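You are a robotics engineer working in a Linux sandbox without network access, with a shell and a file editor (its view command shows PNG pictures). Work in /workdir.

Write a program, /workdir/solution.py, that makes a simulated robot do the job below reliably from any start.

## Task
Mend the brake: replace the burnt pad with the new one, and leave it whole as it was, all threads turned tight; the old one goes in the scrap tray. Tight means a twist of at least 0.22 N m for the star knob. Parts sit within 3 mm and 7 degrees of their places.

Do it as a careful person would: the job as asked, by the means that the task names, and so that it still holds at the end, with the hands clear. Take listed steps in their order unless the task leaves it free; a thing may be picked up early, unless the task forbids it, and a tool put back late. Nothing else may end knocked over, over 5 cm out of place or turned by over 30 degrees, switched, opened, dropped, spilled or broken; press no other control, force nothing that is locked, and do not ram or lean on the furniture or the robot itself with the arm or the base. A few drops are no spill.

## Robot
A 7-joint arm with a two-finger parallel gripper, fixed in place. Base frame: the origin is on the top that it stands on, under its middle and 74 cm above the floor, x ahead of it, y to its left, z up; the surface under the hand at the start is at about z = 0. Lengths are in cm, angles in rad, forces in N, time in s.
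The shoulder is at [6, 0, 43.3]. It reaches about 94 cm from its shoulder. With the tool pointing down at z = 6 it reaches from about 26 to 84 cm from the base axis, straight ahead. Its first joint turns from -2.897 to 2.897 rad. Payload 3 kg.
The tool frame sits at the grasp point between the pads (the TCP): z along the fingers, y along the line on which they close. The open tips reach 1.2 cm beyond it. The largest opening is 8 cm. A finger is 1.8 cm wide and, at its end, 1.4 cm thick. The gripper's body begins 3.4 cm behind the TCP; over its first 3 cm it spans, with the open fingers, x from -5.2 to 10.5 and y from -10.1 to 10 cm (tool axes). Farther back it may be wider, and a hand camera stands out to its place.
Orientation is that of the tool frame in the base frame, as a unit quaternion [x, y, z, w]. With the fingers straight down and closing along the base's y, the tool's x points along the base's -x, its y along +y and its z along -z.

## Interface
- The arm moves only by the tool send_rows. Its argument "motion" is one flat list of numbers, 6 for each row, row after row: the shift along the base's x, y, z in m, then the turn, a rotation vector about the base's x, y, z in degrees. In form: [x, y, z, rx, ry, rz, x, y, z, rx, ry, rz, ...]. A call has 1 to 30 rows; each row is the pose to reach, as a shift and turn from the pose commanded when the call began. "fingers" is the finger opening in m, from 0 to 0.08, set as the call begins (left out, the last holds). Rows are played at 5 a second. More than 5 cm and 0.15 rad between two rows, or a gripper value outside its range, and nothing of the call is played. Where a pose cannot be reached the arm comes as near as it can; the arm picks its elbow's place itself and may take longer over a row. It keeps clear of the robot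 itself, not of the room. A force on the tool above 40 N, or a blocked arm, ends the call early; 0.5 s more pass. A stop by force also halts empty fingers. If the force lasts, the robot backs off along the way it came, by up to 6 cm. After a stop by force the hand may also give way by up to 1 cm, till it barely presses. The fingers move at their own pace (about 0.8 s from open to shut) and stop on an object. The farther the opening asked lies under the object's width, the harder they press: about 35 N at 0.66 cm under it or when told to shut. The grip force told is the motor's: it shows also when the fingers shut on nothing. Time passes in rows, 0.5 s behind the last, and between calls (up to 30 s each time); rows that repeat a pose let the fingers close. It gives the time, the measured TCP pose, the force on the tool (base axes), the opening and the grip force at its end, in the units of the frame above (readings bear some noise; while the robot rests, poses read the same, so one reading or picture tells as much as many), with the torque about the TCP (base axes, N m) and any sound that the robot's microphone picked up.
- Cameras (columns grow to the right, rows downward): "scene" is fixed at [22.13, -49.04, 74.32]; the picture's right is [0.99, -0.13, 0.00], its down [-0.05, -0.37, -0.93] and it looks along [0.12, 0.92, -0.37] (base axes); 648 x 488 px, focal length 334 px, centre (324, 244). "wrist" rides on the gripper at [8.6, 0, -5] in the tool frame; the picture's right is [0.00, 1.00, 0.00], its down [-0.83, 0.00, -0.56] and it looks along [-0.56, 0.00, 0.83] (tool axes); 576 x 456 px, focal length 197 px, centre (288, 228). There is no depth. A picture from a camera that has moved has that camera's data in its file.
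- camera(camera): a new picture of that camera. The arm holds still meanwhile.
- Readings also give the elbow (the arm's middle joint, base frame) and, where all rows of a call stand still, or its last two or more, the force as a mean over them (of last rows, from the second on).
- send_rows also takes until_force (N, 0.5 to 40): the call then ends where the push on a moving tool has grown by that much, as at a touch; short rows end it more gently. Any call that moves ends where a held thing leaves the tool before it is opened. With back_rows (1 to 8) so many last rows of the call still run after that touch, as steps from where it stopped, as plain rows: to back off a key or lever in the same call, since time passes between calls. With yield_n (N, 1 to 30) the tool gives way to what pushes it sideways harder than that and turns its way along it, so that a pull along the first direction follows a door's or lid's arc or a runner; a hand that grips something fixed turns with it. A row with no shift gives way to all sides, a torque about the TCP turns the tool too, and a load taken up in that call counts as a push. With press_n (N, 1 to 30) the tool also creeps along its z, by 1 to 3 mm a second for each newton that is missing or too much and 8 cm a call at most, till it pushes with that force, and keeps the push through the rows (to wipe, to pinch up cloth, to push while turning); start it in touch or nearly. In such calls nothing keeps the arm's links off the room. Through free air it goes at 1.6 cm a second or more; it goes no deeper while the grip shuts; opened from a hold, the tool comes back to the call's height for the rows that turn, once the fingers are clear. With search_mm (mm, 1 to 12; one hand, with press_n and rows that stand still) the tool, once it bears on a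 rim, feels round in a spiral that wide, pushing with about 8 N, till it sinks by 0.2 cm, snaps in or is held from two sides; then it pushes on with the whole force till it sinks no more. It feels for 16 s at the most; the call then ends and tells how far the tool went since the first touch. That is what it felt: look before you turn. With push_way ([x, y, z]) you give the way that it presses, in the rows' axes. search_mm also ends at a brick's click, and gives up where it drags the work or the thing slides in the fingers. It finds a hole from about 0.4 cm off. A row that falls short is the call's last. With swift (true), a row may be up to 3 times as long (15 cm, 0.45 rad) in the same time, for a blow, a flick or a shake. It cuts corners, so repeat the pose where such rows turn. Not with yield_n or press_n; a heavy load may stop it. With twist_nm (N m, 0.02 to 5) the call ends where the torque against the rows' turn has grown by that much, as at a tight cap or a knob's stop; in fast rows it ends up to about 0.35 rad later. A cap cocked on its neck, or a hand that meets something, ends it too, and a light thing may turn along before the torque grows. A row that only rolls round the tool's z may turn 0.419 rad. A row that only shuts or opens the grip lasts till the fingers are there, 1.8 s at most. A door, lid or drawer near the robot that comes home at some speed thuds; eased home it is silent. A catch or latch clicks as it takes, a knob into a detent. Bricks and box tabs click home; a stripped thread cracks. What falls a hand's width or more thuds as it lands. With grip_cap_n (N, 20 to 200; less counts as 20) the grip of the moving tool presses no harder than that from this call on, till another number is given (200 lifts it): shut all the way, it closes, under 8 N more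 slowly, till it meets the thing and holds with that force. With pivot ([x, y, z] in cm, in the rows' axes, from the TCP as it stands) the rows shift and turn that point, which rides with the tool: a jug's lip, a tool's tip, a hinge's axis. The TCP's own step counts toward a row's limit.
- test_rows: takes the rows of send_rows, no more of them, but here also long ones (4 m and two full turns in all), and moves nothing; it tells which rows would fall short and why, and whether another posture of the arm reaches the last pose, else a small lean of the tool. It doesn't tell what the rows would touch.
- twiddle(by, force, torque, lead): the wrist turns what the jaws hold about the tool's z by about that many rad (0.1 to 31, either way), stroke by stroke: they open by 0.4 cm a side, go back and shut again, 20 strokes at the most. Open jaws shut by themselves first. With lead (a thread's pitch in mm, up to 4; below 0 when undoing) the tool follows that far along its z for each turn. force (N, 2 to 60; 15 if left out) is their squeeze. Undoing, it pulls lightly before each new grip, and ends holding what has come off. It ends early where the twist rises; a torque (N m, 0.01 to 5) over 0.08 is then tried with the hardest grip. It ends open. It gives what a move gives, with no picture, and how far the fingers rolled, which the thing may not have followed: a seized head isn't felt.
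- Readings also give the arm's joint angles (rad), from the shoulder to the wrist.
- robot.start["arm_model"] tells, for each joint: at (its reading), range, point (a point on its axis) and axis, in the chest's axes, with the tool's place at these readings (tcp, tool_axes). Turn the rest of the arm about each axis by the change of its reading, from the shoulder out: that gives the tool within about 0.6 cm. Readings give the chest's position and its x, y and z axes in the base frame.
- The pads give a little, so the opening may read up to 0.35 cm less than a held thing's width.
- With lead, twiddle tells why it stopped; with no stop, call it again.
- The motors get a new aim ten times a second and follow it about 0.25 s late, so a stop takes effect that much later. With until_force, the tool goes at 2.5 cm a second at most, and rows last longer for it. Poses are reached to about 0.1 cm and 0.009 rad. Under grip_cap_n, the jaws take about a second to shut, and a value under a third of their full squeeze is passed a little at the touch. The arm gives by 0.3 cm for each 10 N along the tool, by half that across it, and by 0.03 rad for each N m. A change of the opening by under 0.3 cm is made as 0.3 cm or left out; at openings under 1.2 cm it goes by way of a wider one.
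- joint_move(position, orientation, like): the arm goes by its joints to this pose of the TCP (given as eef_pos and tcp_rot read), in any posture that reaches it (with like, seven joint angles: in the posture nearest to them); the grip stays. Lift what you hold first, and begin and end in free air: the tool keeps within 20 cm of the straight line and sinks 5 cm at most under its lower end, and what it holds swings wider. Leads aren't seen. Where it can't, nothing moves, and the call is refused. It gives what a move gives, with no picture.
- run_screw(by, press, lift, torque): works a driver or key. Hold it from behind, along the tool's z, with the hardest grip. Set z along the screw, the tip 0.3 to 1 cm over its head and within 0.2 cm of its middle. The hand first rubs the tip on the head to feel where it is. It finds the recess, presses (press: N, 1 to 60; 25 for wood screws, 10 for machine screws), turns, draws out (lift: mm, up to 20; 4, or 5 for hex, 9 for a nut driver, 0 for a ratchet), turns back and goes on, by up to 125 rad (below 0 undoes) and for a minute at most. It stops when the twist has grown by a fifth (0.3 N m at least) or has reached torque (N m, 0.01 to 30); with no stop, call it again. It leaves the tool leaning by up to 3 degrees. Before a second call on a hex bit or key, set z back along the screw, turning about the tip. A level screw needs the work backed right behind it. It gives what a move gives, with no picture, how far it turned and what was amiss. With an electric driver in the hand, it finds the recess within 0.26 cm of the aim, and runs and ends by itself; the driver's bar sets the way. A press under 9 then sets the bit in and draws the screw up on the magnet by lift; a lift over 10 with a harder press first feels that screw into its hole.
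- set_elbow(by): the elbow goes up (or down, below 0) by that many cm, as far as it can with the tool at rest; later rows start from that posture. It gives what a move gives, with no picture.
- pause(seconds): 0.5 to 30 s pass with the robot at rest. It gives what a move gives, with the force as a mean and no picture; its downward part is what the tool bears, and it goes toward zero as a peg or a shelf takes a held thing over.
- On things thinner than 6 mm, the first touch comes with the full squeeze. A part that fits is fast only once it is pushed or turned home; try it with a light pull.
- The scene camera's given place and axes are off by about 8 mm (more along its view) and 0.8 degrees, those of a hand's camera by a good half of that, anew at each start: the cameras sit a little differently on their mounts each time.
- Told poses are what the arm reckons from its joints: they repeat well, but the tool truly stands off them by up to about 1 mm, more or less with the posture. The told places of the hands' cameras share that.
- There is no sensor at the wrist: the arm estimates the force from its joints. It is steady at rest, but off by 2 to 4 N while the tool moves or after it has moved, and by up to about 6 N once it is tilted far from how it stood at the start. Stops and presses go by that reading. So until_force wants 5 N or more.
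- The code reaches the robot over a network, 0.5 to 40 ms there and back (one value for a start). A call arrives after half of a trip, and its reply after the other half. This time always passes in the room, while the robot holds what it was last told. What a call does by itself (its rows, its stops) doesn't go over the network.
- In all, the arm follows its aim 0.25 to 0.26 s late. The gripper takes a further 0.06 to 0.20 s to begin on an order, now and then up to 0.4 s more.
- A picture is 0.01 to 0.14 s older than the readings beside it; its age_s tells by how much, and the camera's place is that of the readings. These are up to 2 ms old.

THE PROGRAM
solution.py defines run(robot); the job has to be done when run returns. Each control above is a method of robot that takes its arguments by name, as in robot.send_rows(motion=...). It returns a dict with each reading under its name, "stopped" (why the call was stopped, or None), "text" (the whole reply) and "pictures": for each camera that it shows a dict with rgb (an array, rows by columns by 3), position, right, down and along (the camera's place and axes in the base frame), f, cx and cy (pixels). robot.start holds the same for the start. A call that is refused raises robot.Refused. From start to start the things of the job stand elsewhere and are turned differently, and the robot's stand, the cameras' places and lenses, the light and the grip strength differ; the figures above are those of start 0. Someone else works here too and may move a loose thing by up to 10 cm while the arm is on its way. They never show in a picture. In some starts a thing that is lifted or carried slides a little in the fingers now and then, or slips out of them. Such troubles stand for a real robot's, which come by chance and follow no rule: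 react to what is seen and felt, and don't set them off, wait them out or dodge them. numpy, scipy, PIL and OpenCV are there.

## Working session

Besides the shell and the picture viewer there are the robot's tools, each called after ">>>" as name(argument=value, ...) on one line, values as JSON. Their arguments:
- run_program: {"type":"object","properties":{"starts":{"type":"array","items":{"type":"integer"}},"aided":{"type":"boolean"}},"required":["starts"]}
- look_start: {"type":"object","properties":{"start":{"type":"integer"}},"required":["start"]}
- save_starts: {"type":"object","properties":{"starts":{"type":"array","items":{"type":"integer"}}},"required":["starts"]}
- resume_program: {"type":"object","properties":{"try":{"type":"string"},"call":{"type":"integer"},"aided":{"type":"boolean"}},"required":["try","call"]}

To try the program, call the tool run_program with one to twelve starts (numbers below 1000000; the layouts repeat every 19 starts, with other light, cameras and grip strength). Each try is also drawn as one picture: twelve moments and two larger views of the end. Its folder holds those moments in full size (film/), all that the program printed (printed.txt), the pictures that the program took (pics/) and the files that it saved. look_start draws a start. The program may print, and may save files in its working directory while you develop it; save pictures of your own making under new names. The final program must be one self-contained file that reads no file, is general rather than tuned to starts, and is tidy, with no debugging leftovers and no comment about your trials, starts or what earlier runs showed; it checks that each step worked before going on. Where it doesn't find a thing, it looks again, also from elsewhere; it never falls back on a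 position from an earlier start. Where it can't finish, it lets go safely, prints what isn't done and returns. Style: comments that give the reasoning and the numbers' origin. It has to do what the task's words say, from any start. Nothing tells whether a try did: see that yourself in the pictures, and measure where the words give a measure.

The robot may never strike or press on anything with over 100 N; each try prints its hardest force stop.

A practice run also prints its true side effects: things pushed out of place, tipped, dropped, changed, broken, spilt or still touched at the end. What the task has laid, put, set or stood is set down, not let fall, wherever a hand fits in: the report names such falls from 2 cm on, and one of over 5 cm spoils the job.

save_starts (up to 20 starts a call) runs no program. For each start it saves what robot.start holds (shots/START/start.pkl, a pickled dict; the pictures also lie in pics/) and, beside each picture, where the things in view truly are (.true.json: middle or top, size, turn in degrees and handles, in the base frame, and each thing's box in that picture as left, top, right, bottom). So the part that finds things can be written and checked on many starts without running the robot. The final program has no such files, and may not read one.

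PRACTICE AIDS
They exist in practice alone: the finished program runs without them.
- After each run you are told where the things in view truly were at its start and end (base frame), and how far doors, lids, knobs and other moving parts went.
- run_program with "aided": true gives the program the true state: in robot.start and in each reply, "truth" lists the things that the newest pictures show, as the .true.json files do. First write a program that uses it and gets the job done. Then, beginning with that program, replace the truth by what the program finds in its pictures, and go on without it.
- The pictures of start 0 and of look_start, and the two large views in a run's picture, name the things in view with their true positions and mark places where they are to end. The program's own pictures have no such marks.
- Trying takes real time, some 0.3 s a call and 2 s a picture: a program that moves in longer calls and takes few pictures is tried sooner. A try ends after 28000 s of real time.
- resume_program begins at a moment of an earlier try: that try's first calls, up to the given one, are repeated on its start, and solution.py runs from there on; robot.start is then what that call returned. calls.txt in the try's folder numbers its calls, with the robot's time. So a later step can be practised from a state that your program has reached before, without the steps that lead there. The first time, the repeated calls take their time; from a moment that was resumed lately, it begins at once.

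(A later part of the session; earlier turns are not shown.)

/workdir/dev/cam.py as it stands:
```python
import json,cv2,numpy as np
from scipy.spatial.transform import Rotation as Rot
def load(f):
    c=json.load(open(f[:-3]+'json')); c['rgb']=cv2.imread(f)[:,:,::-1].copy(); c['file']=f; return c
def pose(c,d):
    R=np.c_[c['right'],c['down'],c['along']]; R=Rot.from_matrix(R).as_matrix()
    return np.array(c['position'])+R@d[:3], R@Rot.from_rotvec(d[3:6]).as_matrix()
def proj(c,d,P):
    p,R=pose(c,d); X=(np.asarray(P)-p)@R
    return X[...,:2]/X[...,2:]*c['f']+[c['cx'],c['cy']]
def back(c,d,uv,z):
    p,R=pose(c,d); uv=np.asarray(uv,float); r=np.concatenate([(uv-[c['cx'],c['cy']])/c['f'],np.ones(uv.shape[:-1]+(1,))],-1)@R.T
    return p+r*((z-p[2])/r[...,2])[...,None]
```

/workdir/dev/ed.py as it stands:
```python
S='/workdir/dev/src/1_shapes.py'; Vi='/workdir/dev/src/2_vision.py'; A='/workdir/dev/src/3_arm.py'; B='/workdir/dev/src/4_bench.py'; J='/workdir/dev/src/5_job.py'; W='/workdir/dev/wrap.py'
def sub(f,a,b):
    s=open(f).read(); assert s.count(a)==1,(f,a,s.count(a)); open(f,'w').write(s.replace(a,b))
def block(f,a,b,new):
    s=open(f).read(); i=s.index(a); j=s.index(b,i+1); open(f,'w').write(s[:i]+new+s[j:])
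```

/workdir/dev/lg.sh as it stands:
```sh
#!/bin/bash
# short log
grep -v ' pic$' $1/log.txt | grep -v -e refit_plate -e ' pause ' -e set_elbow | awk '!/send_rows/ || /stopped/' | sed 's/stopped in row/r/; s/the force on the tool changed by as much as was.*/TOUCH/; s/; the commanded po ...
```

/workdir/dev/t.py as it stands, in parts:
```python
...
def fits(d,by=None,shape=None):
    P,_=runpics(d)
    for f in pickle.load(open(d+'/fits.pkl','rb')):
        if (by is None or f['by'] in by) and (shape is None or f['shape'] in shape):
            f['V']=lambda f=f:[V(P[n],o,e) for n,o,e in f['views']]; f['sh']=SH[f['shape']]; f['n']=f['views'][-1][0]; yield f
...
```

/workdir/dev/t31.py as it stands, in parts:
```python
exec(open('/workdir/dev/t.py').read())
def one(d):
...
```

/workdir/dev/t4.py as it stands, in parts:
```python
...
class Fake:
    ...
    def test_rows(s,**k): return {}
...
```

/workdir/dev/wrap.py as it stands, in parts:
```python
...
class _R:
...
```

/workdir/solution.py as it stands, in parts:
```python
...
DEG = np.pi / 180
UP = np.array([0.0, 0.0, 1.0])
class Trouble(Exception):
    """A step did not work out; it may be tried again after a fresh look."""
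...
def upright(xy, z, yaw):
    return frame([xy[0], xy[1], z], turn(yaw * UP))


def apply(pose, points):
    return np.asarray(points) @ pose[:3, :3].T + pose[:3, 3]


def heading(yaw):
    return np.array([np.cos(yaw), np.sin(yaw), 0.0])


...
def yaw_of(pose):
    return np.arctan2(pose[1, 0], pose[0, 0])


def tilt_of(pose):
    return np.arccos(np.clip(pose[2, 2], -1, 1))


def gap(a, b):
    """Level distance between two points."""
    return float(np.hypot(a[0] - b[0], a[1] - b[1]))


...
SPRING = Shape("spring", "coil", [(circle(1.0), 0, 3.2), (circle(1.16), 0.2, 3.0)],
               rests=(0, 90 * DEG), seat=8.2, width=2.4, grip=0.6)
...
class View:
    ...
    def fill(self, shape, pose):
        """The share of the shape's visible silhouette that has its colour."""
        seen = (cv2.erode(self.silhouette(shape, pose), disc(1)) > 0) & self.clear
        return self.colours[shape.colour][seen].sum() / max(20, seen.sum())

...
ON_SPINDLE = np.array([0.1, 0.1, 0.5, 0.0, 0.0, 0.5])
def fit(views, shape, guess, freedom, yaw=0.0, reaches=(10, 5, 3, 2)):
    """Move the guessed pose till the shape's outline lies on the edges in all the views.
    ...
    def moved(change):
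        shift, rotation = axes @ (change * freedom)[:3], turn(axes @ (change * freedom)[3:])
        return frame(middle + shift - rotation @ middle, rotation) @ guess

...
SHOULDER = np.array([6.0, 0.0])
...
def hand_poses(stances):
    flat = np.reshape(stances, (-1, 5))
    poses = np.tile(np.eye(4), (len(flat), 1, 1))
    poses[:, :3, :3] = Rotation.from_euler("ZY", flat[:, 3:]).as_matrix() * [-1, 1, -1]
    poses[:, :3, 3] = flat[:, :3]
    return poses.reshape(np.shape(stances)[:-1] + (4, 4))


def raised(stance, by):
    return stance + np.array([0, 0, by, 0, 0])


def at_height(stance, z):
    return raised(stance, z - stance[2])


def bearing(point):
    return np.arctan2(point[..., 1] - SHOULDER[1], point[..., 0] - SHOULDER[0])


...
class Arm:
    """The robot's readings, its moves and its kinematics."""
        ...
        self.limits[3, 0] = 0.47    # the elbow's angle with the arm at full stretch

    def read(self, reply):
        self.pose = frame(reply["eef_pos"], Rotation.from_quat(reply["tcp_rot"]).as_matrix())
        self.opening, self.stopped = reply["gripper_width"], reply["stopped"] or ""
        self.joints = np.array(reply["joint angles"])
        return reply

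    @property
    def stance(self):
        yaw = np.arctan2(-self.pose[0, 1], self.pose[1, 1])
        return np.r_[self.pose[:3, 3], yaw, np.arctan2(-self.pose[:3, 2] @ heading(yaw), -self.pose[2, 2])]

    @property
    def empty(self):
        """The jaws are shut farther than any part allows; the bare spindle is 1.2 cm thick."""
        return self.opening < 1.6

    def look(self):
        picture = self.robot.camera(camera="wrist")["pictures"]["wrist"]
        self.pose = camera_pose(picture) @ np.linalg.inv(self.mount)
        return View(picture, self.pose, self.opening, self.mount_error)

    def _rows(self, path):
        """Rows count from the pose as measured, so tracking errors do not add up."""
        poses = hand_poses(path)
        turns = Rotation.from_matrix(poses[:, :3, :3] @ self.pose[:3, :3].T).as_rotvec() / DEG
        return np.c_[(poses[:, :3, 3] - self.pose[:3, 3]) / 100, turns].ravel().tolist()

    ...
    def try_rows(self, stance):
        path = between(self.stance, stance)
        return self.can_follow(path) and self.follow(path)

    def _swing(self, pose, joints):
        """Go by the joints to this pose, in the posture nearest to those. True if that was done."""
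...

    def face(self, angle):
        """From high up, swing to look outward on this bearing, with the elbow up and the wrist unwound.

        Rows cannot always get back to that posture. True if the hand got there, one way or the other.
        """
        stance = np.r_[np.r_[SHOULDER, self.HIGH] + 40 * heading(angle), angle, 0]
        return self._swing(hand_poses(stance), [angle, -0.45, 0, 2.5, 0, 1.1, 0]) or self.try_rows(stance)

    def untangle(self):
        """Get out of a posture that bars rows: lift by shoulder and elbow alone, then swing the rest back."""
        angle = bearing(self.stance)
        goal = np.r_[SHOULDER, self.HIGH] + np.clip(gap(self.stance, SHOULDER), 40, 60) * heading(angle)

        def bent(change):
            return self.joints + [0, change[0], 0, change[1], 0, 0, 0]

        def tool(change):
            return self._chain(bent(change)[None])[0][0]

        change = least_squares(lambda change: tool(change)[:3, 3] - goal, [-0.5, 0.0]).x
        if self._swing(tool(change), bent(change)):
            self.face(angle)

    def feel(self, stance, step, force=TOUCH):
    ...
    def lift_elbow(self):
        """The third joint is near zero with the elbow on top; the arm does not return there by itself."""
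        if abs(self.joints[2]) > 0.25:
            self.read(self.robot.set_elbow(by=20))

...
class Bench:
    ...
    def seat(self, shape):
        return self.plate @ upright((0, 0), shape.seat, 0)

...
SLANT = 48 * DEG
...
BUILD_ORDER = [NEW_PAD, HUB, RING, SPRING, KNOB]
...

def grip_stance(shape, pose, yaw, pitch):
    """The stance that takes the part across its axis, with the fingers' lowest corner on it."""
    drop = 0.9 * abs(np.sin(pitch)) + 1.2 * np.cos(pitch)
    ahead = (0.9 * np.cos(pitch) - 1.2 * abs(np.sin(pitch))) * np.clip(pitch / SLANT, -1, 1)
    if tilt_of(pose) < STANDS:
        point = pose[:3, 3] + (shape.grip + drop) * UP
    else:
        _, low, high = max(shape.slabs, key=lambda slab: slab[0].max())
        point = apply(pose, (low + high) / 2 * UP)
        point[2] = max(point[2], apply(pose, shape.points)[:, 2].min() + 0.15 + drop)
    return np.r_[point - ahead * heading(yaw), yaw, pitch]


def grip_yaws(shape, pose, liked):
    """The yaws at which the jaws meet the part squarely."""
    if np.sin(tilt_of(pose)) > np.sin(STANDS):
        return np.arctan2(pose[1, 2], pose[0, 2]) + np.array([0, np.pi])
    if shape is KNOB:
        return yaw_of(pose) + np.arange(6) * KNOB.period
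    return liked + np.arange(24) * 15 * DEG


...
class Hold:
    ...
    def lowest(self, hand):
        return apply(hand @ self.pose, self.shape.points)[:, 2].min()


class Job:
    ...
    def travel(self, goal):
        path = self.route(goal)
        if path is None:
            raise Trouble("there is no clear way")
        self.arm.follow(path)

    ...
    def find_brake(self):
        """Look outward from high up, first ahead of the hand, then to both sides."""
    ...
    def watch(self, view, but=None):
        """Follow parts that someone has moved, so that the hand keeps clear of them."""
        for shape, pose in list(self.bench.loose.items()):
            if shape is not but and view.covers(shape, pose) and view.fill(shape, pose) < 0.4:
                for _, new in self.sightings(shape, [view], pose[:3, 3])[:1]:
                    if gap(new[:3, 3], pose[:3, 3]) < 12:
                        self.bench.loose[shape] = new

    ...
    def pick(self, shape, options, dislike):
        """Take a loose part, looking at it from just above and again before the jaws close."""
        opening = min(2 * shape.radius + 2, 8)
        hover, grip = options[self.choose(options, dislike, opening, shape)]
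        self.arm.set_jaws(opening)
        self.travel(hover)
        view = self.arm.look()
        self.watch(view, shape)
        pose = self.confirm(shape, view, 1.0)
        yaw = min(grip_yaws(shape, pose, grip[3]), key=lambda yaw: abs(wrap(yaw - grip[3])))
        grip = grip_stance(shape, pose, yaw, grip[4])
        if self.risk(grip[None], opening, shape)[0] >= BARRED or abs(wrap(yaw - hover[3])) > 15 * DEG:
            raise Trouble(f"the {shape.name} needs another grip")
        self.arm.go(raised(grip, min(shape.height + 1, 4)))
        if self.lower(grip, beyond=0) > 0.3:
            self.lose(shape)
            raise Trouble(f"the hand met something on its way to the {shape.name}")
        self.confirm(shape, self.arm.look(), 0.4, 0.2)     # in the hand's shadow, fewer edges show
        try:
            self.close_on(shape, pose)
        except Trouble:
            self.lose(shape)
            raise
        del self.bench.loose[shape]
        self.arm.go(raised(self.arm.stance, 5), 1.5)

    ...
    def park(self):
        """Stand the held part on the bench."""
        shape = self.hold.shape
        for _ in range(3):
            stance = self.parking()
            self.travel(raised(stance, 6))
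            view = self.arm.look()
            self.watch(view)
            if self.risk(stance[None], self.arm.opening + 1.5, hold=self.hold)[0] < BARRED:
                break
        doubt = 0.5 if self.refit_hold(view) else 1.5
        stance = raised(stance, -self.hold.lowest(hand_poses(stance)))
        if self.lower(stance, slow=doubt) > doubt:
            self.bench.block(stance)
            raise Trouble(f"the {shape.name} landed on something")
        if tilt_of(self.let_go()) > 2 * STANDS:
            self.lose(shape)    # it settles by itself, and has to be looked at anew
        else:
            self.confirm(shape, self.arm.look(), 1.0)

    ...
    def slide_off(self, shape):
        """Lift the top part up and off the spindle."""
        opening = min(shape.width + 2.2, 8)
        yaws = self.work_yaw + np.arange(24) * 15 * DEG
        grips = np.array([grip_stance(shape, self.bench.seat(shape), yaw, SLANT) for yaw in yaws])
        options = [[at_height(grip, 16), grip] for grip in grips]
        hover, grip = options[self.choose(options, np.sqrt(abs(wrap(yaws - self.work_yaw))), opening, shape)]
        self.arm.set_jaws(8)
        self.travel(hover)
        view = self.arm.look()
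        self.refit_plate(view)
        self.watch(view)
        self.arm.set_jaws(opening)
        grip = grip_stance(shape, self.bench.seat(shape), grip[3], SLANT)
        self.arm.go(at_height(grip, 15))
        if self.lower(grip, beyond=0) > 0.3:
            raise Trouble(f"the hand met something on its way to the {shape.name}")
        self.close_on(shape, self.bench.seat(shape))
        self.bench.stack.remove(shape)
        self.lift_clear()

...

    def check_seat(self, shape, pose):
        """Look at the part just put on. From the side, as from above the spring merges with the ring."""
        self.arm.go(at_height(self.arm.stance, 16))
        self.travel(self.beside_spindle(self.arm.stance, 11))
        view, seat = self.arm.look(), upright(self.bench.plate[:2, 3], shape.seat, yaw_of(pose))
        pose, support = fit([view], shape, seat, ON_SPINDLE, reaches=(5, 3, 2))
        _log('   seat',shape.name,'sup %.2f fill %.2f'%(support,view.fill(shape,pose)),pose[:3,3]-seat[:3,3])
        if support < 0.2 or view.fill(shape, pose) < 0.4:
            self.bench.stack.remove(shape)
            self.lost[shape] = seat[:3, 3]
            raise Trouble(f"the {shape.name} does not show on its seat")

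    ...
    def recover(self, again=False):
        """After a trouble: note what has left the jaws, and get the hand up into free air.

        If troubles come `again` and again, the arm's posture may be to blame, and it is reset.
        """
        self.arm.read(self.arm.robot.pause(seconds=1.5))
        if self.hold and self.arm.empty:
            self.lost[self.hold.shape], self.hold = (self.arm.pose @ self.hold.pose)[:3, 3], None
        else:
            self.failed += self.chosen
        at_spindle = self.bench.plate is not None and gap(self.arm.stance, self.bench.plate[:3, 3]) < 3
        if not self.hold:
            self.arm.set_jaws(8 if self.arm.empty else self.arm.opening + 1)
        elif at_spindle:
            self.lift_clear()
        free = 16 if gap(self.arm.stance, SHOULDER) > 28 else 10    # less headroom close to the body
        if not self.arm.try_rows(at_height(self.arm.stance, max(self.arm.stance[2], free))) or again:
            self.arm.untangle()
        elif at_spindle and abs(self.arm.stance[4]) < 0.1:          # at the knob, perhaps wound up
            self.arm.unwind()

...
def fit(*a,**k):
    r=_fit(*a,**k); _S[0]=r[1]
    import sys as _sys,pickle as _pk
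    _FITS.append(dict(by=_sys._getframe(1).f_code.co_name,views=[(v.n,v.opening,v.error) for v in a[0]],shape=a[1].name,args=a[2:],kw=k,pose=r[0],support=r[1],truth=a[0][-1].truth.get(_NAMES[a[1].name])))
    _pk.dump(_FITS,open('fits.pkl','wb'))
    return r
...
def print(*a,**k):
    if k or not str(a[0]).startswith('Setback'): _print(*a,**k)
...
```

```bash
cd /workdir; cat > dev/t32.py <<'E'
exec(open('/workdir/dev/t.py').read())
rows={}
for d in sorted(glob.glob('runs/051_*')):
    F=list(fits(d,by=('check_seat',)))
    for k,f in enumerate(F):
        v=f['V']()[0]; seat=f['args'][0]
        sh=f['sh']; rows.setdefault((sh.name,'there'),[]).append(v.fill(sh,seat))
        if sh is not SPRING:
            nx=BUILD_ORDER[BUILD_ORDER.index(sh)+1]; s=seat.copy(); s[2,3]=nx.seat
            rows.setdefault((nx.name,'absent'),[]).append(v.fill(nx,s))
            p,su=fit([v],nx,s,ON_SPINDLE,reaches=(5,3,2)); rows.setdefault((nx.name,'absent sup'),[]).append(su)
for k in sorted(rows): print(k,np.array(rows[k]))
E
python3 dev/t32.py; dev/lg.sh runs/051_start2009 200 | grep -B14 -A12 'no clear stance' | cut -c1-220
cat dev/src/*.py > solution.py; cat >> solution.py <<'E'

def run(robot):
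    arm=Arm(robot)
    np.set_printoptions(precision=2,suppress=True,linewidth=160)
    print(arm.stance, arm.joints)
    st=np.r_[np.r_[SHOULDER, 44] + 40 * heading(1.4), 1.4, 0]
    try:
        robot.joint_move(position=st[:3].tolist(), orientation=Rotation.from_matrix(hand_poses(st)[:3,:3]).as_quat().tolist(), like=[1.4,-0.45,0,2.5,0,1.1,0])
    except robot.Refused as e: print('refused',e)
    for dz in (0,8):
      for a in range(0,360,45):
        g=arm.stance+np.r_[15*heading(a*DEG)[:2],dz,0,0]
        path=arm.stance+np.outer(np.linspace(0,1,9)[1:],g-arm.stance)
        r=robot.test_rows(motion=arm._rows(path))
        print(dz,a,r.get('would fall short','ok')[:110])
E
```

```text
   #182 test row 2, 3, 4, 5, 6, 7, 8, 9, 10, 11, 12, 13, 14, 15, 16, 17, 18, 19, 20, 21, 22, 23, 24, 25, 26, 27, 28, 29, 30 (row 2: joint 5, 6 at its end (1 is at 
   #183 test row 4, 5, 6, 7, 8, 9, 10, 11, 12, 13, 14, 15, 16, 17, 18, 19, 20, 21, 22, 23, 24, 25, 26, 27, 28, 29, 30 (row 4: joint 5, 6 at its end (1 is at the sh
   #184 test row 2, 3, 4, 5, 6, 7, 8, 9, 10, 11, 12, 13, 14, 15, 16, 17, 18, 19, 20, 21, 22, 23, 24, 25, 26, 27, 28, 29, 30 (row 2: joint 5, 6 at its end (1 is at 
   #185 test row 4, 5, 6, 7, 8, 9, 10, 11, 12, 13, 14, 15, 16, 17, 18, 19, 20, 21, 22, 23, 24, 25, 26, 27, 28, 29, 30 (row 4: joint 5, 6 at its end (1 is at the sh
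   #186 test row 2, 3, 4, 5, 6, 7, 8, 9, 10, 11, 12, 13, 14, 15, 16, 17, 18, 19, 20, 21, 22, 23, 24, 25, 26, 27, 28, 29, 30 (row 2: joint 5, 6 at its end (1 is at 
   #187 test row 4, 5, 6, 7, 8, 9, 10, 11, 12, 13, 14, 15, 16, 17, 18, 19, 20, 21, 22, 23, 24, 25, 26, 27, 28, 29, 30 (row 4: joint 5, 6 at its end (1 is at the sh
   #188 test row 2, 3, 4, 5, 6, 7, 8, 9, 10, 11, 12, 13, 14, 15, 16, 17, 18, 19, 20, 21, 22, 23, 24, 25, 26, 27, 28, 29, 30 (row 2: joint 5, 6 at its end (1 is at 
   #189 test row 4, 5, 6, 7, 8, 9, 10, 11, 12, 13, 14, 15, 16, 17, 18, 19, 20, 21, 22, 23, 24, 25, 26, 27, 28, 29, 30 (row 4: joint 5, 6 at its end (1 is at the sh
   #190 test row 2, 3, 4, 5, 6, 7, 8, 9, 10, 11, 12, 13, 14, 15, 16, 17, 18, 19, 20, 21, 22, 23, 24, 25, 26, 27, 28, 29, 30 (row 2: joint 5, 6 at its end (1 is at 
   #191 test row 4, 5, 6, 7, 8, 9, 10, 11, 12, 13, 14, 15, 16, 17, 18, 19, 20, 21, 22, 23, 24, 25, 26, 27, 28, 29, 30 (row 4: joint 5, 6 at its end (1 is at the sh
   #192 test row 2, 3, 4, 5, 6, 7, 8, 9, 10, 11, 12, 13, 14, 15, 16, 17, 18, 19, 20, 21, 22, 23, 24, 25, 26, 27, 28, 29, 30 (row 2: joint 5, 6 at its end (1 is at 
   #193 test row 4, 5, 6, 7, 8, 9, 10, 11, 12, 13, 14, 15, 16, 17, 18, 19, 20, 21, 22, 23, 24, 25, 26, 27, 28, 29, 30 (row 4: joint 5, 6 at its end (1 is at the sh
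   #194 test row 2, 3, 4, 5, 6, 7, 8, 9, 10, 11, 12, 13, 14, 15, 16, 17, 18, 19, 20, 21, 22, 23, 24, 25, 26, 27, 28, 29, 30 (row 2: joint 5, 6 at its end (1 is at 
   #195 test row 4, 5, 6, 7, 8, 9, 10, 11, 12, 13, 14, 15, 16, 17, 18, 19, 20, 21, 22, 23, 24, 25, 26, 27, 28, 29, 30 (row 4: joint 5, 6 at its end (1 is at the sh
TROUBLE there is no clear stance within reach (last support 0.56)
recover
   #197 test row 2, 3, 4, 5 (row 2: joint 5, 6 at its end (1 is at the shoulder); short by 1.3 cm and 0.0 rad; another posture of the arm reaches the last pose)
untangle
   #198 joint_move t490 [43.93, 17.58, 44.13] F [0.7, 0.7, -1.9] w 5.71 30.8   [ 0.75 -0.26 -0.5   2.31 -2.75 -0.57 -0.83]
   #200 test row 8, 9, 10, 11, 12, 13, 14, 15, 16, 17, 18, 19, 20, 21, 22, 23, 24, 25, 26, 27, 28, 29, 30 (row 8: joint 5, 6 at its end (1 is at the shoulder); sho
park
   #202 test row 3, 4, 5, 6, 7, 8, 9, 10, 11, 12, 13, 14, 15, 16, 17, 18, 19, 20, 21, 22, 23, 24, 25, 26, 27, 28, 29, 30 (row 3: joint 5, 6 at its end (1 is at the
   #203 test row 12, 19, 20, 21, 22, 23, 24, 25, 26, 27, 28, 29 (row 12: joint 5 at its end (1 is at the shoulder); short by 1.9 cm and 0.052 rad; another posture 
   #204 test row 4, 5, 6, 7, 8, 9, 10, 11, 12, 13, 14, 15, 16, 17, 18, 19, 20, 21, 22, 23, 24, 25, 26, 27, 28, 29, 30 (row 4: joint 5, 6 at its end (1 is at the sh
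   #205 test row 14, 15, 16, 17, 18, 19, 20, 21, 22, 23, 24, 25, 26 (row 14: joint 5, 6 at its end (1 is at the shoulder); short by 1.1 cm and 0.035 rad; another p
   #206 test row 3, 4, 5, 6, 7, 8, 9, 10, 11, 12, 13, 14, 15, 16, 17, 18, 19, 20, 21, 22, 23, 24, 25, 26, 27, 28, 29, 30 (row 3: joint 5, 6 at its end (1 is at the
   #207 test row 11, 18, 19, 20, 21, 22, 23, 24, 25, 26, 27, 28, 29 (row 11: joint 5 at its end (1 is at the shoulder); short by 0.7 cm and 0.017 rad; another postTraceback (most recent call last):
  File "/workdir/dev/t32.py", line 4, in <module>
    F=list(fits(d,by=('check_seat',)))
  File "<string>", line 37, in fits
FileNotFoundError: [Errno 2] No such file or directory: 'runs/051_start2016/fits.pkl'
```

>>> run_program(starts=[2016], aided=true)

```text
start 2016: the program ran to its end; ended at 0 s after 17 calls; force stops 0; side effects: none; picture: runs/053_start2016/film.png
truly, at the start (base frame, cm): new pad middle [18.9, 65.8, 0.5], turned -72.0 degrees; brake hub middle [20.5, 50.0, 5.6], turned -90.0 degrees; brass thrust ring middle [20.5, 50.0, 7.7], turned -90.0 degrees; yellow spring middle [20.5, 50.0, 9.8], turned -90.0 degrees; star knob middle [20.5, 50.0, 12.6], turned -90.0 degrees; burnt pad middle [20.5, 50.0, 3.4], turned -90.0 degrees; scrap tray top [25.0, 23.0, 0.3], turned 90.0 degrees
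truly, at the end (base frame, cm): new pad middle [18.9, 65.8, 0.5], turned -72.0 degrees; brake hub middle [20.5, 50.0, 5.6], turned -90.0 degrees; brass thrust ring middle [20.5, 50.0, 7.7], turned -90.0 degrees; yellow spring middle [20.5, 50.0, 9.8], turned -90.0 degrees; star knob middle [20.5, 50.0, 12.6], turned -90.0 degrees; burnt pad middle [20.5, 50.0, 3.4], turned -90.0 degrees; scrap tray top [25.0, 23.0, 0.3], turned 90.0 degrees
[-8.8  32.41 32.22  0.    0.  ] [ 0.91 -0.89  1.14  2.74  0.91  1.1   1.32]
refused it found no way there; nothing moved
0 0 row 4, 5, 6, 7, 8 (row 4: the arm would meet the robot's body; short by 0.7 cm and 0.0 rad; another posture of
0 45 row 4, 5, 6, 7, 8 (row 4: the arm would meet the robot's body; short by 1.5 cm and 0.0 rad; another posture of
0 90 ok
0 135 ok
0 180 row 1, 2, 3, 4, 5, 6, 7, 8 (row 1: the arm would meet the robot's body; short by 1.8 cm and 0.0 rad; another p
0 225 row 1, 2, 3, 4, 5, 6, 7, 8 (row 1: the arm would meet the robot's body; short by 1.9 cm and 0.0 rad; no clear 
0 270 row 1, 2, 3, 4, 5, 6, 7, 8 (row 1: the arm would meet the robot's body; short by 1.9 cm and 0.0 rad; no clear 
0 315 row 2, 3, 4, 5, 6, 7, 8 (row 2: the arm would meet the robot's body; short by 1.9 cm and 0.0 rad; no clear pos
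8 0 row 4, 5, 6, 7, 8 (row 4: the arm would meet the robot's body; short by 0.8 cm and 0.0 rad; another posture of
8 45 row 4, 5, 6, 7, 8 (row 4: the arm would meet the robot's body; short by 1.9 cm and 0.0 rad; another posture of
8 90 ok
8 135 ok
8 180 row 1, 2, 3, 4, 5, 6, 7, 8 (row 1: the arm would meet the robot's body; short by 2.0 cm and 0.0 rad; another p
8 225 row 1, 2, 3, 4, 5, 6, 7, 8 (row 1: the arm would meet the robot's body; short by 2.1 cm and 0.0 rad; no clear 
8 270 row 1, 2, 3, 4, 5, 6, 7, 8 (row 1: the arm would meet the robot's body; short by 2.1 cm and 0.0 rad; no clear 
8 315 row 2, 3, 4, 5, 6, 7, 8 (row 2: the arm would meet the robot's body; short by 2.1 cm and 0.0 rad; another post
```

```bash
cd /workdir; sed -i "s/glob.glob('runs\/051_\*')/glob.glob('runs\/051_*\/fits.pkl')/; s/    F=list(fits(d,/    d=os.path.dirname(d); F=list(fits(d,/" dev/t32.py; python3 dev/t32.py; grep -v -e ' test ' -e ' pic$' runs/051_start2009/log.txt | sed -n '/^scrap/,$p' | cut -c1-200 | head -75; python3 - <<'E'
import re,glob,numpy as np
for f in sorted(glob.glob('runs/04[5-9]*/log.txt')+glob.glob('runs/051*/log.txt')):
    J=[np.array(m.split(),float) for m in re.findall(r'\[([-\d. ]+)\]\s*$',open(f).read(),re.M) if len(m.split())==7]
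    if J:
        J=np.array(J); 
        if abs(J[:,4]).max()>1.3 or J[:,5].min()<0.1: print(f,abs(J[:,4]).max(),J[:,5].min(),abs(J[:,2]).max())
E
```

```text
('hub', 'absent') [0.16 0.21 0.19 0.21 0.16 0.2  0.17 0.16 0.21 0.17]
('hub', 'absent sup') [0.18 0.06 0.01 0.   0.02 0.05 0.05 0.05 0.03 0.09]
('hub', 'there') [0.97 0.99 0.96 0.98 0.88 0.98 0.97 0.96 0.99 0.97]
('new pad', 'there') [0.9  0.89 0.89 0.88 0.9  0.88 0.89 0.89 0.89 0.89]
('spring', 'absent') [0.44 0.46 0.41 0.43 0.43 0.47 0.43 0.41 0.44 0.42]
('spring', 'absent sup') [0.04 0.06 0.03 0.04 0.04 0.06 0.03 0.06 0.07 0.07]
('spring', 'there') [0.93 0.9  0.85 0.92 0.88 0.92 0.94 0.91 0.95 0.81]
('thrust ring', 'absent') [0. 0. 0. 0. 0. 0. 0. 0. 0. 0.]
('thrust ring', 'absent sup') [0. 0. 0. 0. 0. 0. 0. 0. 0. 0.]
('thrust ring', 'there') [0.65 0.71 0.61 0.67 0.65 0.68 0.69 0.62 0.64 0.65]
scrap
pick burnt pad
   choose [36.83  6.58  1.56] tw215 yaw-133 p-20 cost 0.89 (best 0.89) via z7
   #154 send_rows t453 [37.18, 6.77, 6.58] F [0.2, -1.3, -0.4] w 7.7 0.0   
   confirm burnt pad [36.9   6.48  0.4 ] y-0.2 t0.0 s0.67 TRUE [37.0, 6.6, 0.5] y0.0 t0
   #160 send_rows t466 [36.82, 6.29, 2.07] F [0.6, 0.7, 0.1] w 7.7 0.1   
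   #161 send_rows t468 [36.75, 6.35, 1.56] F [0.4, -0.2, -0.4] w 7.7 0.1   
   lower 0.00
   confirm burnt pad [36.72  6.35  0.4 ] y-0.2 t0.0 s0.56 TRUE [37.0, 6.6, 0.5] y0.0 t0
   #163 send_rows t470 [36.76, 6.35, 1.55] F [0.3, -0.1, -0.6] w 5.71 31.2   [ 0.71  1.02 -0.46  2.03 -2.64 -0.52 -0.92]
   #165 set_elbow t475 [36.77, 6.39, 6.55] F [0.6, 0.1, -0.4] w 5.71 30.6   [ 0.73  0.89 -0.48  2.1  -2.74 -0.57 -0.85]
TROUBLE there is no clear stance within reach (last support 0.56)
recover
   #196 pause t487 [36.77, 6.39, 6.55] F [0.5, 0.1, -0.5] w 5.71 30.7   
untangle
   #198 joint_move t490 [43.93, 17.58, 44.13] F [0.7, 0.7, -1.9] w 5.71 30.8   [ 0.75 -0.26 -0.5   2.31 -2.75 -0.57 -0.83]
park
   #201 set_elbow t491 [43.94, 17.58, 44.1] F [0.6, 0.5, -1.9] w 5.71 30.8   [ 0.75 -0.26 -0.5   2.31 -2.75 -0.57 -0.83]
   choose [41.56 26.2   1.57] tw69 yaw106 p-20 cost 3.27 (best 2.50) via z44
   refit_hold burnt pad [41.61 26.07  6.38] y-121.5 t0.3 in-tool [ 0.71 -0.    1.39] lp -19.9 s0.45 TRUE [41.6, 26.0, 6.5] y-123.0 t2
   #231 send_rows t503 [41.51, 26.13, 3.09] F [-0.6, 0.9, 0.0] w 5.71 30.5   
   #232 send_rows t507 [41.53, 26.13, 1.53] F [-0.3, 1.2, 1.1] w 5.71 30.4  stopped in row 16: the force on the tool changed by as much as was ask 
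   lower -0.04
   #233 send_rows t508 [41.53, 26.13, 1.53] F [-0.4, 1.4, 0.7] w 7.21 0.1   
   confirm burnt pad [41.52 25.92  0.4 ] y-122.1 t0.0 s0.78 TRUE [41.6, 25.9, 0.5] y-124.0 t0
scrap
pick burnt pad
   #236 set_elbow t516 [41.54, 26.15, 6.55] F [-0.2, 1.6, -1.2] w 7.21 0.1   [-2.55 -0.84  2.85  2.11 -1.82 -0.58  0.44]
   choose [41.46 26.09  1.56] tw71 yaw107 p-20 cost 0.61 (best 0.55) via z11
   #240 send_rows t517 [41.54, 26.15, 6.55] F [-0.2, 1.5, -1.1] w 7.7 0.0   
   confirm burnt pad [41.52 25.89  0.4 ] y-122.1 t0.0 s0.76 TRUE [41.6, 25.9, 0.5] y-124.0 t0
   #245 send_rows t523 [41.27, 25.96, 3.07] F [0.4, 1.1, 0.3] w 7.7 0.1   
TROUBLE the arm fell short of its goal (last support 0.76)
recover
   #246 pause t525 [41.26, 25.96, 3.06] F [0.3, 1.0, 0.3] w 7.7 0.1   
   #247 send_rows t526 [41.26, 25.96, 3.05] F [0.3, 1.1, 0.2] w 8.01 0.0   
untangle
   #249 joint_move t529 [40.21, 30.09, 44.02] F [0.3, -0.2, -0.5] w 8.01 0.0   [-2.35  0.22  2.66  2.56 -1.74 -0.52  0.3 ]
   #250 joint_move t539 [38.19, 23.7, 44.02] F [0.6, 0.8, -1.2] w 8.01 0.0   [ 0.62 -0.46  0.01  2.51  0.01  1.09 -0.  ]
scrap
pick burnt pad
   choose [41.34 25.93  1.56] tw131 yaw167 p-20 cost 0.55 (best 0.55) via z44
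   #252 send_rows t545 [38.19, 23.71, 44.01] F [0.5, 0.8, -1.4] w 7.7 0.0   
   confirm burnt pad [41.57 25.85  0.4 ] y-122.1 t0.0 s0.74 TRUE [41.6, 25.9, 0.5] y-124.0 t0
   #259 send_rows t560 [41.4, 25.86, 2.09] F [-0.6, -0.3, 0.2] w 7.7 0.0   
   #260 send_rows t561 [41.38, 25.89, 1.53] F [-0.9, 0.4, 0.3] w 7.7 0.1   
   lower -0.03
   confirm burnt pad [41.33 25.9   0.4 ] y-122.1 t0.0 s0.65 TRUE [41.6, 25.9, 0.5] y-124.0 t0
   #262 send_rows t563 [41.38, 25.9, 1.53] F [-0.8, 0.1, -0.2] w 5.67 30.5   [ 0.91  0.79 -0.26  2.2   0.92  0.59 -3.09]
   #264 set_elbow t568 [41.37, 25.87, 6.55] F [0.4, 0.4, -1.5] w 5.67 31.0   [ 0.83  0.62 -0.2   2.3   0.73  0.59 -2.96]
   choose [81.9  20.17  1.84] tw55 yaw70 p-20 cost 2.09 (best 2.09) via z11
   refit_hold burnt pad [81.64 20.07  9.73] y140.6 t1.0 in-tool [0.74 0.11 1.32] lp -18.9 s0.62 TRUE [81.7, 20.1, 9.8] y139.0 t1
   #271 send_rows t579 [82.07, 20.09, 2.33] F [-0.3, 0.1, 0.0] w 5.67 30.9   
   #272 send_rows t581 [82.04, 20.11, 1.93] F [-0.9, 0.5, 0.8] w 5.67 31.0  stopped in row 9: the force on the tool changed by as much as was aske 
   lower 0.08
   #273 send_rows t583 [82.06, 20.12, 1.93] F [-0.8, 0.8, -0.5] w 6.26 0.0   
   confirm burnt pad [82.16 20.5   0.7 ] y140.2 t0.0 s0.43 TRUE [81.9, 20.0, 0.9] y138.0 t0
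pick new pad
   #276 set_elbow t586 [82.06, 20.07, 6.93] F [-0.3, -0.2, -0.7] w 6.26 0.1   [ 0.36  1.27 -0.23  1.04  0.74  0.76 -1.44]
   choose [30.55 18.48  1.59] tw-35 yaw2 p48 cost 0.27 (best 0.27) via z13
   #278 send_rows t587 [82.06, 20.05, 6.92] F [-0.2, -0.3, -0.6] w 7.77 0.1   
   confirm new pad [30.47 18.56  0.45] y-44.3 t0.0 s0.95 TRUE [30.4, 18.6, 0.5] y-138.0 t0
   #284 send_rows t599 [30.75, 18.51, 2.03] F [0.5, -0.4, 0.0] w 7.77 0.1   
   #285 send_rows t600 [30.77, 18.64, 1.61] F [0.1, -1.6, -0.2] w 7.77 0.1   
   lower 0.02
   confirm new pad [30.43 18.59  0.45] y-46.8 t0.0 s0.83 TRUE [30.4, 18.6, 0.5] y-138.0 t0
   #287 send_rows t602 [30.77, 18.63, 1.61] F [0.1, -1.6, -0.2] w 5.67 30.5   [ 1.05  0.9  -0.46  2.24  0.86  1.13 -0.25]
thread
   #289 set_elbow t605 [30.82, 18.56, 6.6] F [-0.1, -0.1, -0.4] w 5.67 30.9   [ 0.84  0.67 -0.3   2.35  0.63  1.06 -0.09]
   choose [55.13 15.67  4.61] tw29 yaw46 p48 cost 0.39 (best 0.39) via z18
   refit_plate [55.03 15.38  0.  ] y0.7 t0.0 s0.75
   refit_hold new pad [62.42 23.49 14.46] y-1.7 t0.6 in-tool [-1.04  0.1   1.44] lp 48.4 s0.93 TRUE [62.5, 23.4, 14.6] y-94.0 t0
   #296 send_rows t616 [55.34, 15.58, 15.15] F [-0.5, -0.1, 1.1] w 5.67 31.3   
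   #297 send_rows t618 [55.34, 15.58, 14.8] F [-0.5, -0.5, 0.9] w 5.67 30.5   
   #298 send_rows t620 [55.35, 15.53, 13.73] F [0.0, 0.3, 1.5] w 5.67 30.7   
runs/046_start1003/log.txt 1.11 -0.03 0.96
runs/046_start1013/log.txt 1.46 0.11 0.69
runs/046_start1017/log.txt 1.68 0.18 0.95
runs/046_start1025/log.txt 1.32 0.23 0.98
runs/046_start1038/log.txt 1.37 0.16 0.99
runs/046_start1043/log.txt 1.49 0.17 0.91
runs/046_start1048/log.txt 1.44 0.16 1.02
runs/046_start1049/log.txt 1.55 0.21 0.93
runs/046_start54/log.txt 1.51 0.12 1.83
runs/048_start2000/log.txt 1.41 0.13 0.96
runs/048_start2001/log.txt 1.42 0.11 0.7
runs/048_start2002/log.txt 1.5 -0.0 0.88
runs/048_start2003/log.txt 1.64 0.11 0.93
runs/048_start2004/log.txt 1.16 0.07 0.93
runs/048_start2005/log.txt 1.69 -0.54 1.16
runs/048_start2006/log.txt 1.64 0.14 0.69
runs/048_start2007/log.txt 1.86 0.0 0.99
runs/048_start2009/log.txt 1.93 -0.14 1.61
runs/048_start2010/log.txt 1.54 0.0 0.97
runs/051_start2004/log.txt 1.27 0.07 0.92
runs/051_start2009/log.txt 2.75 -0.58 2.85
runs/051_start2010/log.txt 1.11 -0.01 0.95
runs/051_start2012/log.txt 1.23 0.06 0.92
runs/051_start2015/log.txt 1.16 0.02 1.0
runs/051_start2017/log.txt 1.54 -0.03 0.99
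runs/051_start2018/log.txt 1.65 0.21 0.93
```

```bash
cd /workdir; python3 - <<'E'
exec(open('dev/ed.py').read())
# seat check
block(J,"        view, seat = self.arm.look(), upright(self.bench.plate[:2, 3], shape.seat","            self.bench.stack.remove(shape)\n            self.lost[shape] = seat",
'''        view, seat = self.arm.look(), upright(self.bench.plate[:2, 3], shape.seat, yaw_of(pose))
        _, support = fit([view], shape, seat, ON_SPINDLE, reaches=(5, 3, 2))
        if support * view.fill(shape, seat) < 0.1:      # a seated part scores over 0.2, none under 0.05
''')
# fingers beneath the part
block(J,"def grip_stance(","def grip_yaws(",'''def finger_drop(pitch):
    """How far the fingers' lowest corner lies under the grasp point."""
    return 0.9 * abs(np.sin(pitch)) + 1.2 * np.cos(pitch)


def grip_stance(shape, pose, yaw, pitch):
    """The stance that takes the part across its axis, with the fingers' lowest corner on it."""
    ahead = (0.9 * np.cos(pitch) - 1.2 * abs(np.sin(pitch))) * np.clip(pitch / SLANT, -1, 1)
    if tilt_of(pose) < 25 * DEG:    # standing, or leaning on the plate's edge
        point = pose[:3, 3] + (shape.grip + finger_drop(pitch)) * UP
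    else:                           # toppled: by its widest slab
        _, low, high = max(shape.slabs, key=lambda slab: slab[0].max())
        point = apply(pose, (low + high) / 2 * UP)
        point[2] = max(point[2], apply(pose, shape.points)[:, 2].min() + 0.15 + finger_drop(pitch))
    return np.r_[point - ahead * heading(yaw), yaw, pitch]


''')
sub(J,'''        stance = raised(stance, -self.hold.lowest(hand_poses(stance)))
''','''        # What lands first is the part, or the fingertips if they stick out beneath it.
        stance = raised(stance, -min(self.hold.lowest(hand_poses(stance)), stance[2] - finger_drop(stance[4])))
''')
# flipped wrist
sub(A,'''    def look(self):''','''    @property
    def tangled(self):
        """The forearm or the upper arm has rolled over; from there, few rows can be followed."""
        return max(abs(self.joints[[2, 4]])) > 2.2

    def look(self):''')
sub(J,'''        self.travel(hover)
        view = self.arm.look()
        self.watch(view, shape)
''','''        self.travel(hover)
        if self.arm.tangled:
            raise Trouble("the wrist has rolled over")
        view = self.arm.look()
        self.watch(view, shape)
''')
sub(J,'''        if not self.arm.try_rows(at_height(self.arm.stance, max(self.arm.stance[2], free))) or again:
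''','''        lifted = self.arm.try_rows(at_height(self.arm.stance, max(self.arm.stance[2], free)))
        if again or not lifted or self.arm.tangled:
''')
block(A,"    def face(self, angle):","    def untangle(",'''    def face(self, angle):
        """From high up, swing to look outward on this bearing, with the elbow up and the wrist unwound.

        Rows cannot always get back to that posture. True if the hand got there, one way or the other.
        """
        stance = np.r_[np.r_[SHOULDER, self.HIGH] + 40 * heading(angle), angle, 0]

        def attempt():
            return self._swing(hand_poses(stance), [angle, -0.45, 0, 2.5, 0, 1.1, 0]) or self.try_rows(stance)

        return attempt() or self._reach_out() and attempt()

    def _reach_out(self):
        """An arm curled up beside its mast finds no way round: stretch it a little. True if it moved."""
        start = self.stance
        for radius, aside in ((52, -15), (52, 0), (60, 0), (52, 15)):
            point = np.r_[SHOULDER, max(start[2], 40)] + radius * heading(bearing(start) + aside * DEG)
            if gap(start, SHOULDER) < radius - 3 and self.try_rows(np.r_[point, start[3:]]):
                self.lift_elbow()
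                return True
        return False

''')
E
cat dev/src/*.py dev/wrap.py > solution.py; cat >> solution.py <<'E'

def run(robot):
    job=Job(_R(robot)); print(job.arm.stance,job.arm.joints)
    p=job.find_brake(); print(p[:3,3],job.arm.stance,job.arm.joints,_N)
E
```

```text
(no output)
```

>>> run_program(starts=[2016], aided=true)

```text
start 2016: the program crashed; ended at 8 s after 27 calls; force stops 0; side effects: none; picture: runs/054_start2016/film.png
truly, at the start (base frame, cm): new pad middle [18.9, 65.8, 0.5], turned -72.0 degrees; brake hub middle [20.5, 50.0, 5.6], turned -90.0 degrees; brass thrust ring middle [20.5, 50.0, 7.7], turned -90.0 degrees; yellow spring middle [20.5, 50.0, 9.8], turned -90.0 degrees; star knob middle [20.5, 50.0, 12.6], turned -90.0 degrees; burnt pad middle [20.5, 50.0, 3.4], turned -90.0 degrees; scrap tray top [25.0, 23.0, 0.3], turned 90.0 degrees
truly, at the end (base frame, cm): new pad middle [18.9, 65.8, 0.5], turned -72.0 degrees; brake hub middle [20.5, 50.0, 5.6], turned -90.0 degrees; brass thrust ring middle [20.5, 50.0, 7.7], turned -90.0 degrees; yellow spring middle [20.5, 50.0, 9.8], turned -90.0 degrees; star knob middle [20.5, 50.0, 12.6], turned -90.0 degrees; burnt pad middle [20.5, 50.0, 3.4], turned -90.0 degrees; scrap tray top [25.0, 23.0, 0.3], turned 90.0 degrees
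[-8.8  32.41 32.22  0.    0.  ] [ 0.91 -0.89  1.14  2.74  0.91  1.1   1.32]
Traceback (most recent call last):
  File "solution.py", line 1826, in run
    p=job.find_brake(); print(p[:3,3],job.arm.stance,job.arm.joints,_N)
  File "solution.py", line 1066, in find_brake
    raise Trouble("the brake was not found")
<run_path>.Trouble: the brake was not found
```

>>> save_starts(starts=[2100,2101,2102,2103,2104,2105,2106,2107,2108,2109,2110,2111,2112,2113,2114,2115,2116,2117,2118,2119])

```text
shots/2100: start.pkl, pics/000_scene.true.json, pics/000_wrist.true.json
shots/2101: start.pkl, pics/000_scene.true.json, pics/000_wrist.true.json
shots/2102: start.pkl, pics/000_scene.true.json, pics/000_wrist.true.json
shots/2103: start.pkl, pics/000_scene.true.json, pics/000_wrist.true.json
shots/2104: start.pkl, pics/000_scene.true.json, pics/000_wrist.true.json
shots/2105: start.pkl, pics/000_scene.true.json, pics/000_wrist.true.json
shots/2106: start.pkl, pics/000_scene.true.json, pics/000_wrist.true.json
shots/2107: start.pkl, pics/000_scene.true.json, pics/000_wrist.true.json
shots/2108: start.pkl, pics/000_scene.true.json, pics/000_wrist.true.json
shots/2109: start.pkl, pics/000_scene.true.json, pics/000_wrist.true.json
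shots/2110: start.pkl, pics/000_scene.true.json, pics/000_wrist.true.json
shots/2111: start.pkl, pics/000_scene.true.json, pics/000_wrist.true.json
shots/2112: start.pkl, pics/000_scene.true.json, pics/000_wrist.true.json
shots/2113: start.pkl, pics/000_scene.true.json, pics/000_wrist.true.json
shots/2114: start.pkl, pics/000_scene.true.json, pics/000_wrist.true.json
shots/2115: start.pkl, pics/000_scene.true.json, pics/000_wrist.true.json
shots/2116: start.pkl, pics/000_scene.true.json, pics/000_wrist.true.json
shots/2117: start.pkl, pics/000_scene.true.json, pics/000_wrist.true.json
shots/2118: start.pkl, pics/000_scene.true.json, pics/000_wrist.true.json
shots/2119: start.pkl, pics/000_scene.true.json, pics/000_wrist.true.json
```

```bash
cd /workdir; cut -c1-230 runs/054_start2016/log.txt | sed -E 's/row [0-9, ]+\(/(/' | head -30; cat runs/054_start2016/calls.txt | tr '\n' ';'; ls runs/054_start2016/film
```

```text
   #4 test (row 7: the arm would meet the robot's body; short by 1.8 cm and 0.105 rad; another posture of the arm
   #5 test (row 6: the arm would meet the robot's body; short by 2.8 cm and 0.0 rad; another posture of the arm reaches the last pose)
   #8 set_elbow t5 [-15.56, 47.32, 40.03] F [0.5, -0.7, 1.6] w 8.0 0.0   [ 0.29 -1.1   1.35  2.12  1.06  1.51  1.27]
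   #10 test (row 9: the arm would meet the robot's body; short by 0.5 cm and 0.017 rad; another posture of the arm reach
   #12 test (row 25: the arm would meet the robot's body; short by 0.5 cm and 0.07 rad; no clear posture reaches the last pose from here; i
   #15 set_elbow t8 [-18.88, 54.61, 40.03] F [-0.1, -0.1, 1.8] w 8.0 0.0   [ 0.06 -1.04  1.51  1.83  1.04  1.49  1.37]
   #17 test (row 26: the arm would meet the robot's body; short by 0.4 cm and 0.035 rad; no clear posture reaches the last pose from here; it d
   #19 test (row 7: the arm would meet the robot's body; short by 
   #21 test (row 26: the arm would meet the robot's body; short by 0.7 cm and 0.052 rad; no clear posture reaches the last pose from here; 
   #23 test (row 5: the arm would meet the robot's body; sho
   #25 test (row 26: the arm would meet the robot's body; short by 0.7 cm and 0.052 rad; no clear posture reaches the last pose from here; 
   #27 test (row 5: the arm would meet the robot's body; sho
TROUBLE the brake was not found (last support 0.00)
1 0.0 s test_rows;2 1.1 s send_rows;3 1.2 s test_rows;4 1.2 s test_rows;5 1.2 s test_rows;6 4.2 s send_rows;7 5.0 s set_elbow;8 5.1 s test_rows;9 5.1 s test_rows;10 5.1 s test_rows;11 6.6 s send_rows;12 7.5 s set_elbow;13 7.6 s test_rows;14 7.6 s test_rows;15 7.6 s test_rows;16 7.7 s test_rows;17 7.7 s test_rows;18 7.8 s test_rows;00_0s.png
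01_0s.png
02_0s.png
03_5s.png
04_5s.png
05_5s.png
06_5s.png
07_5s.png
08_5s.png
09_8s.png
10_8s.png
11_8s.png
```

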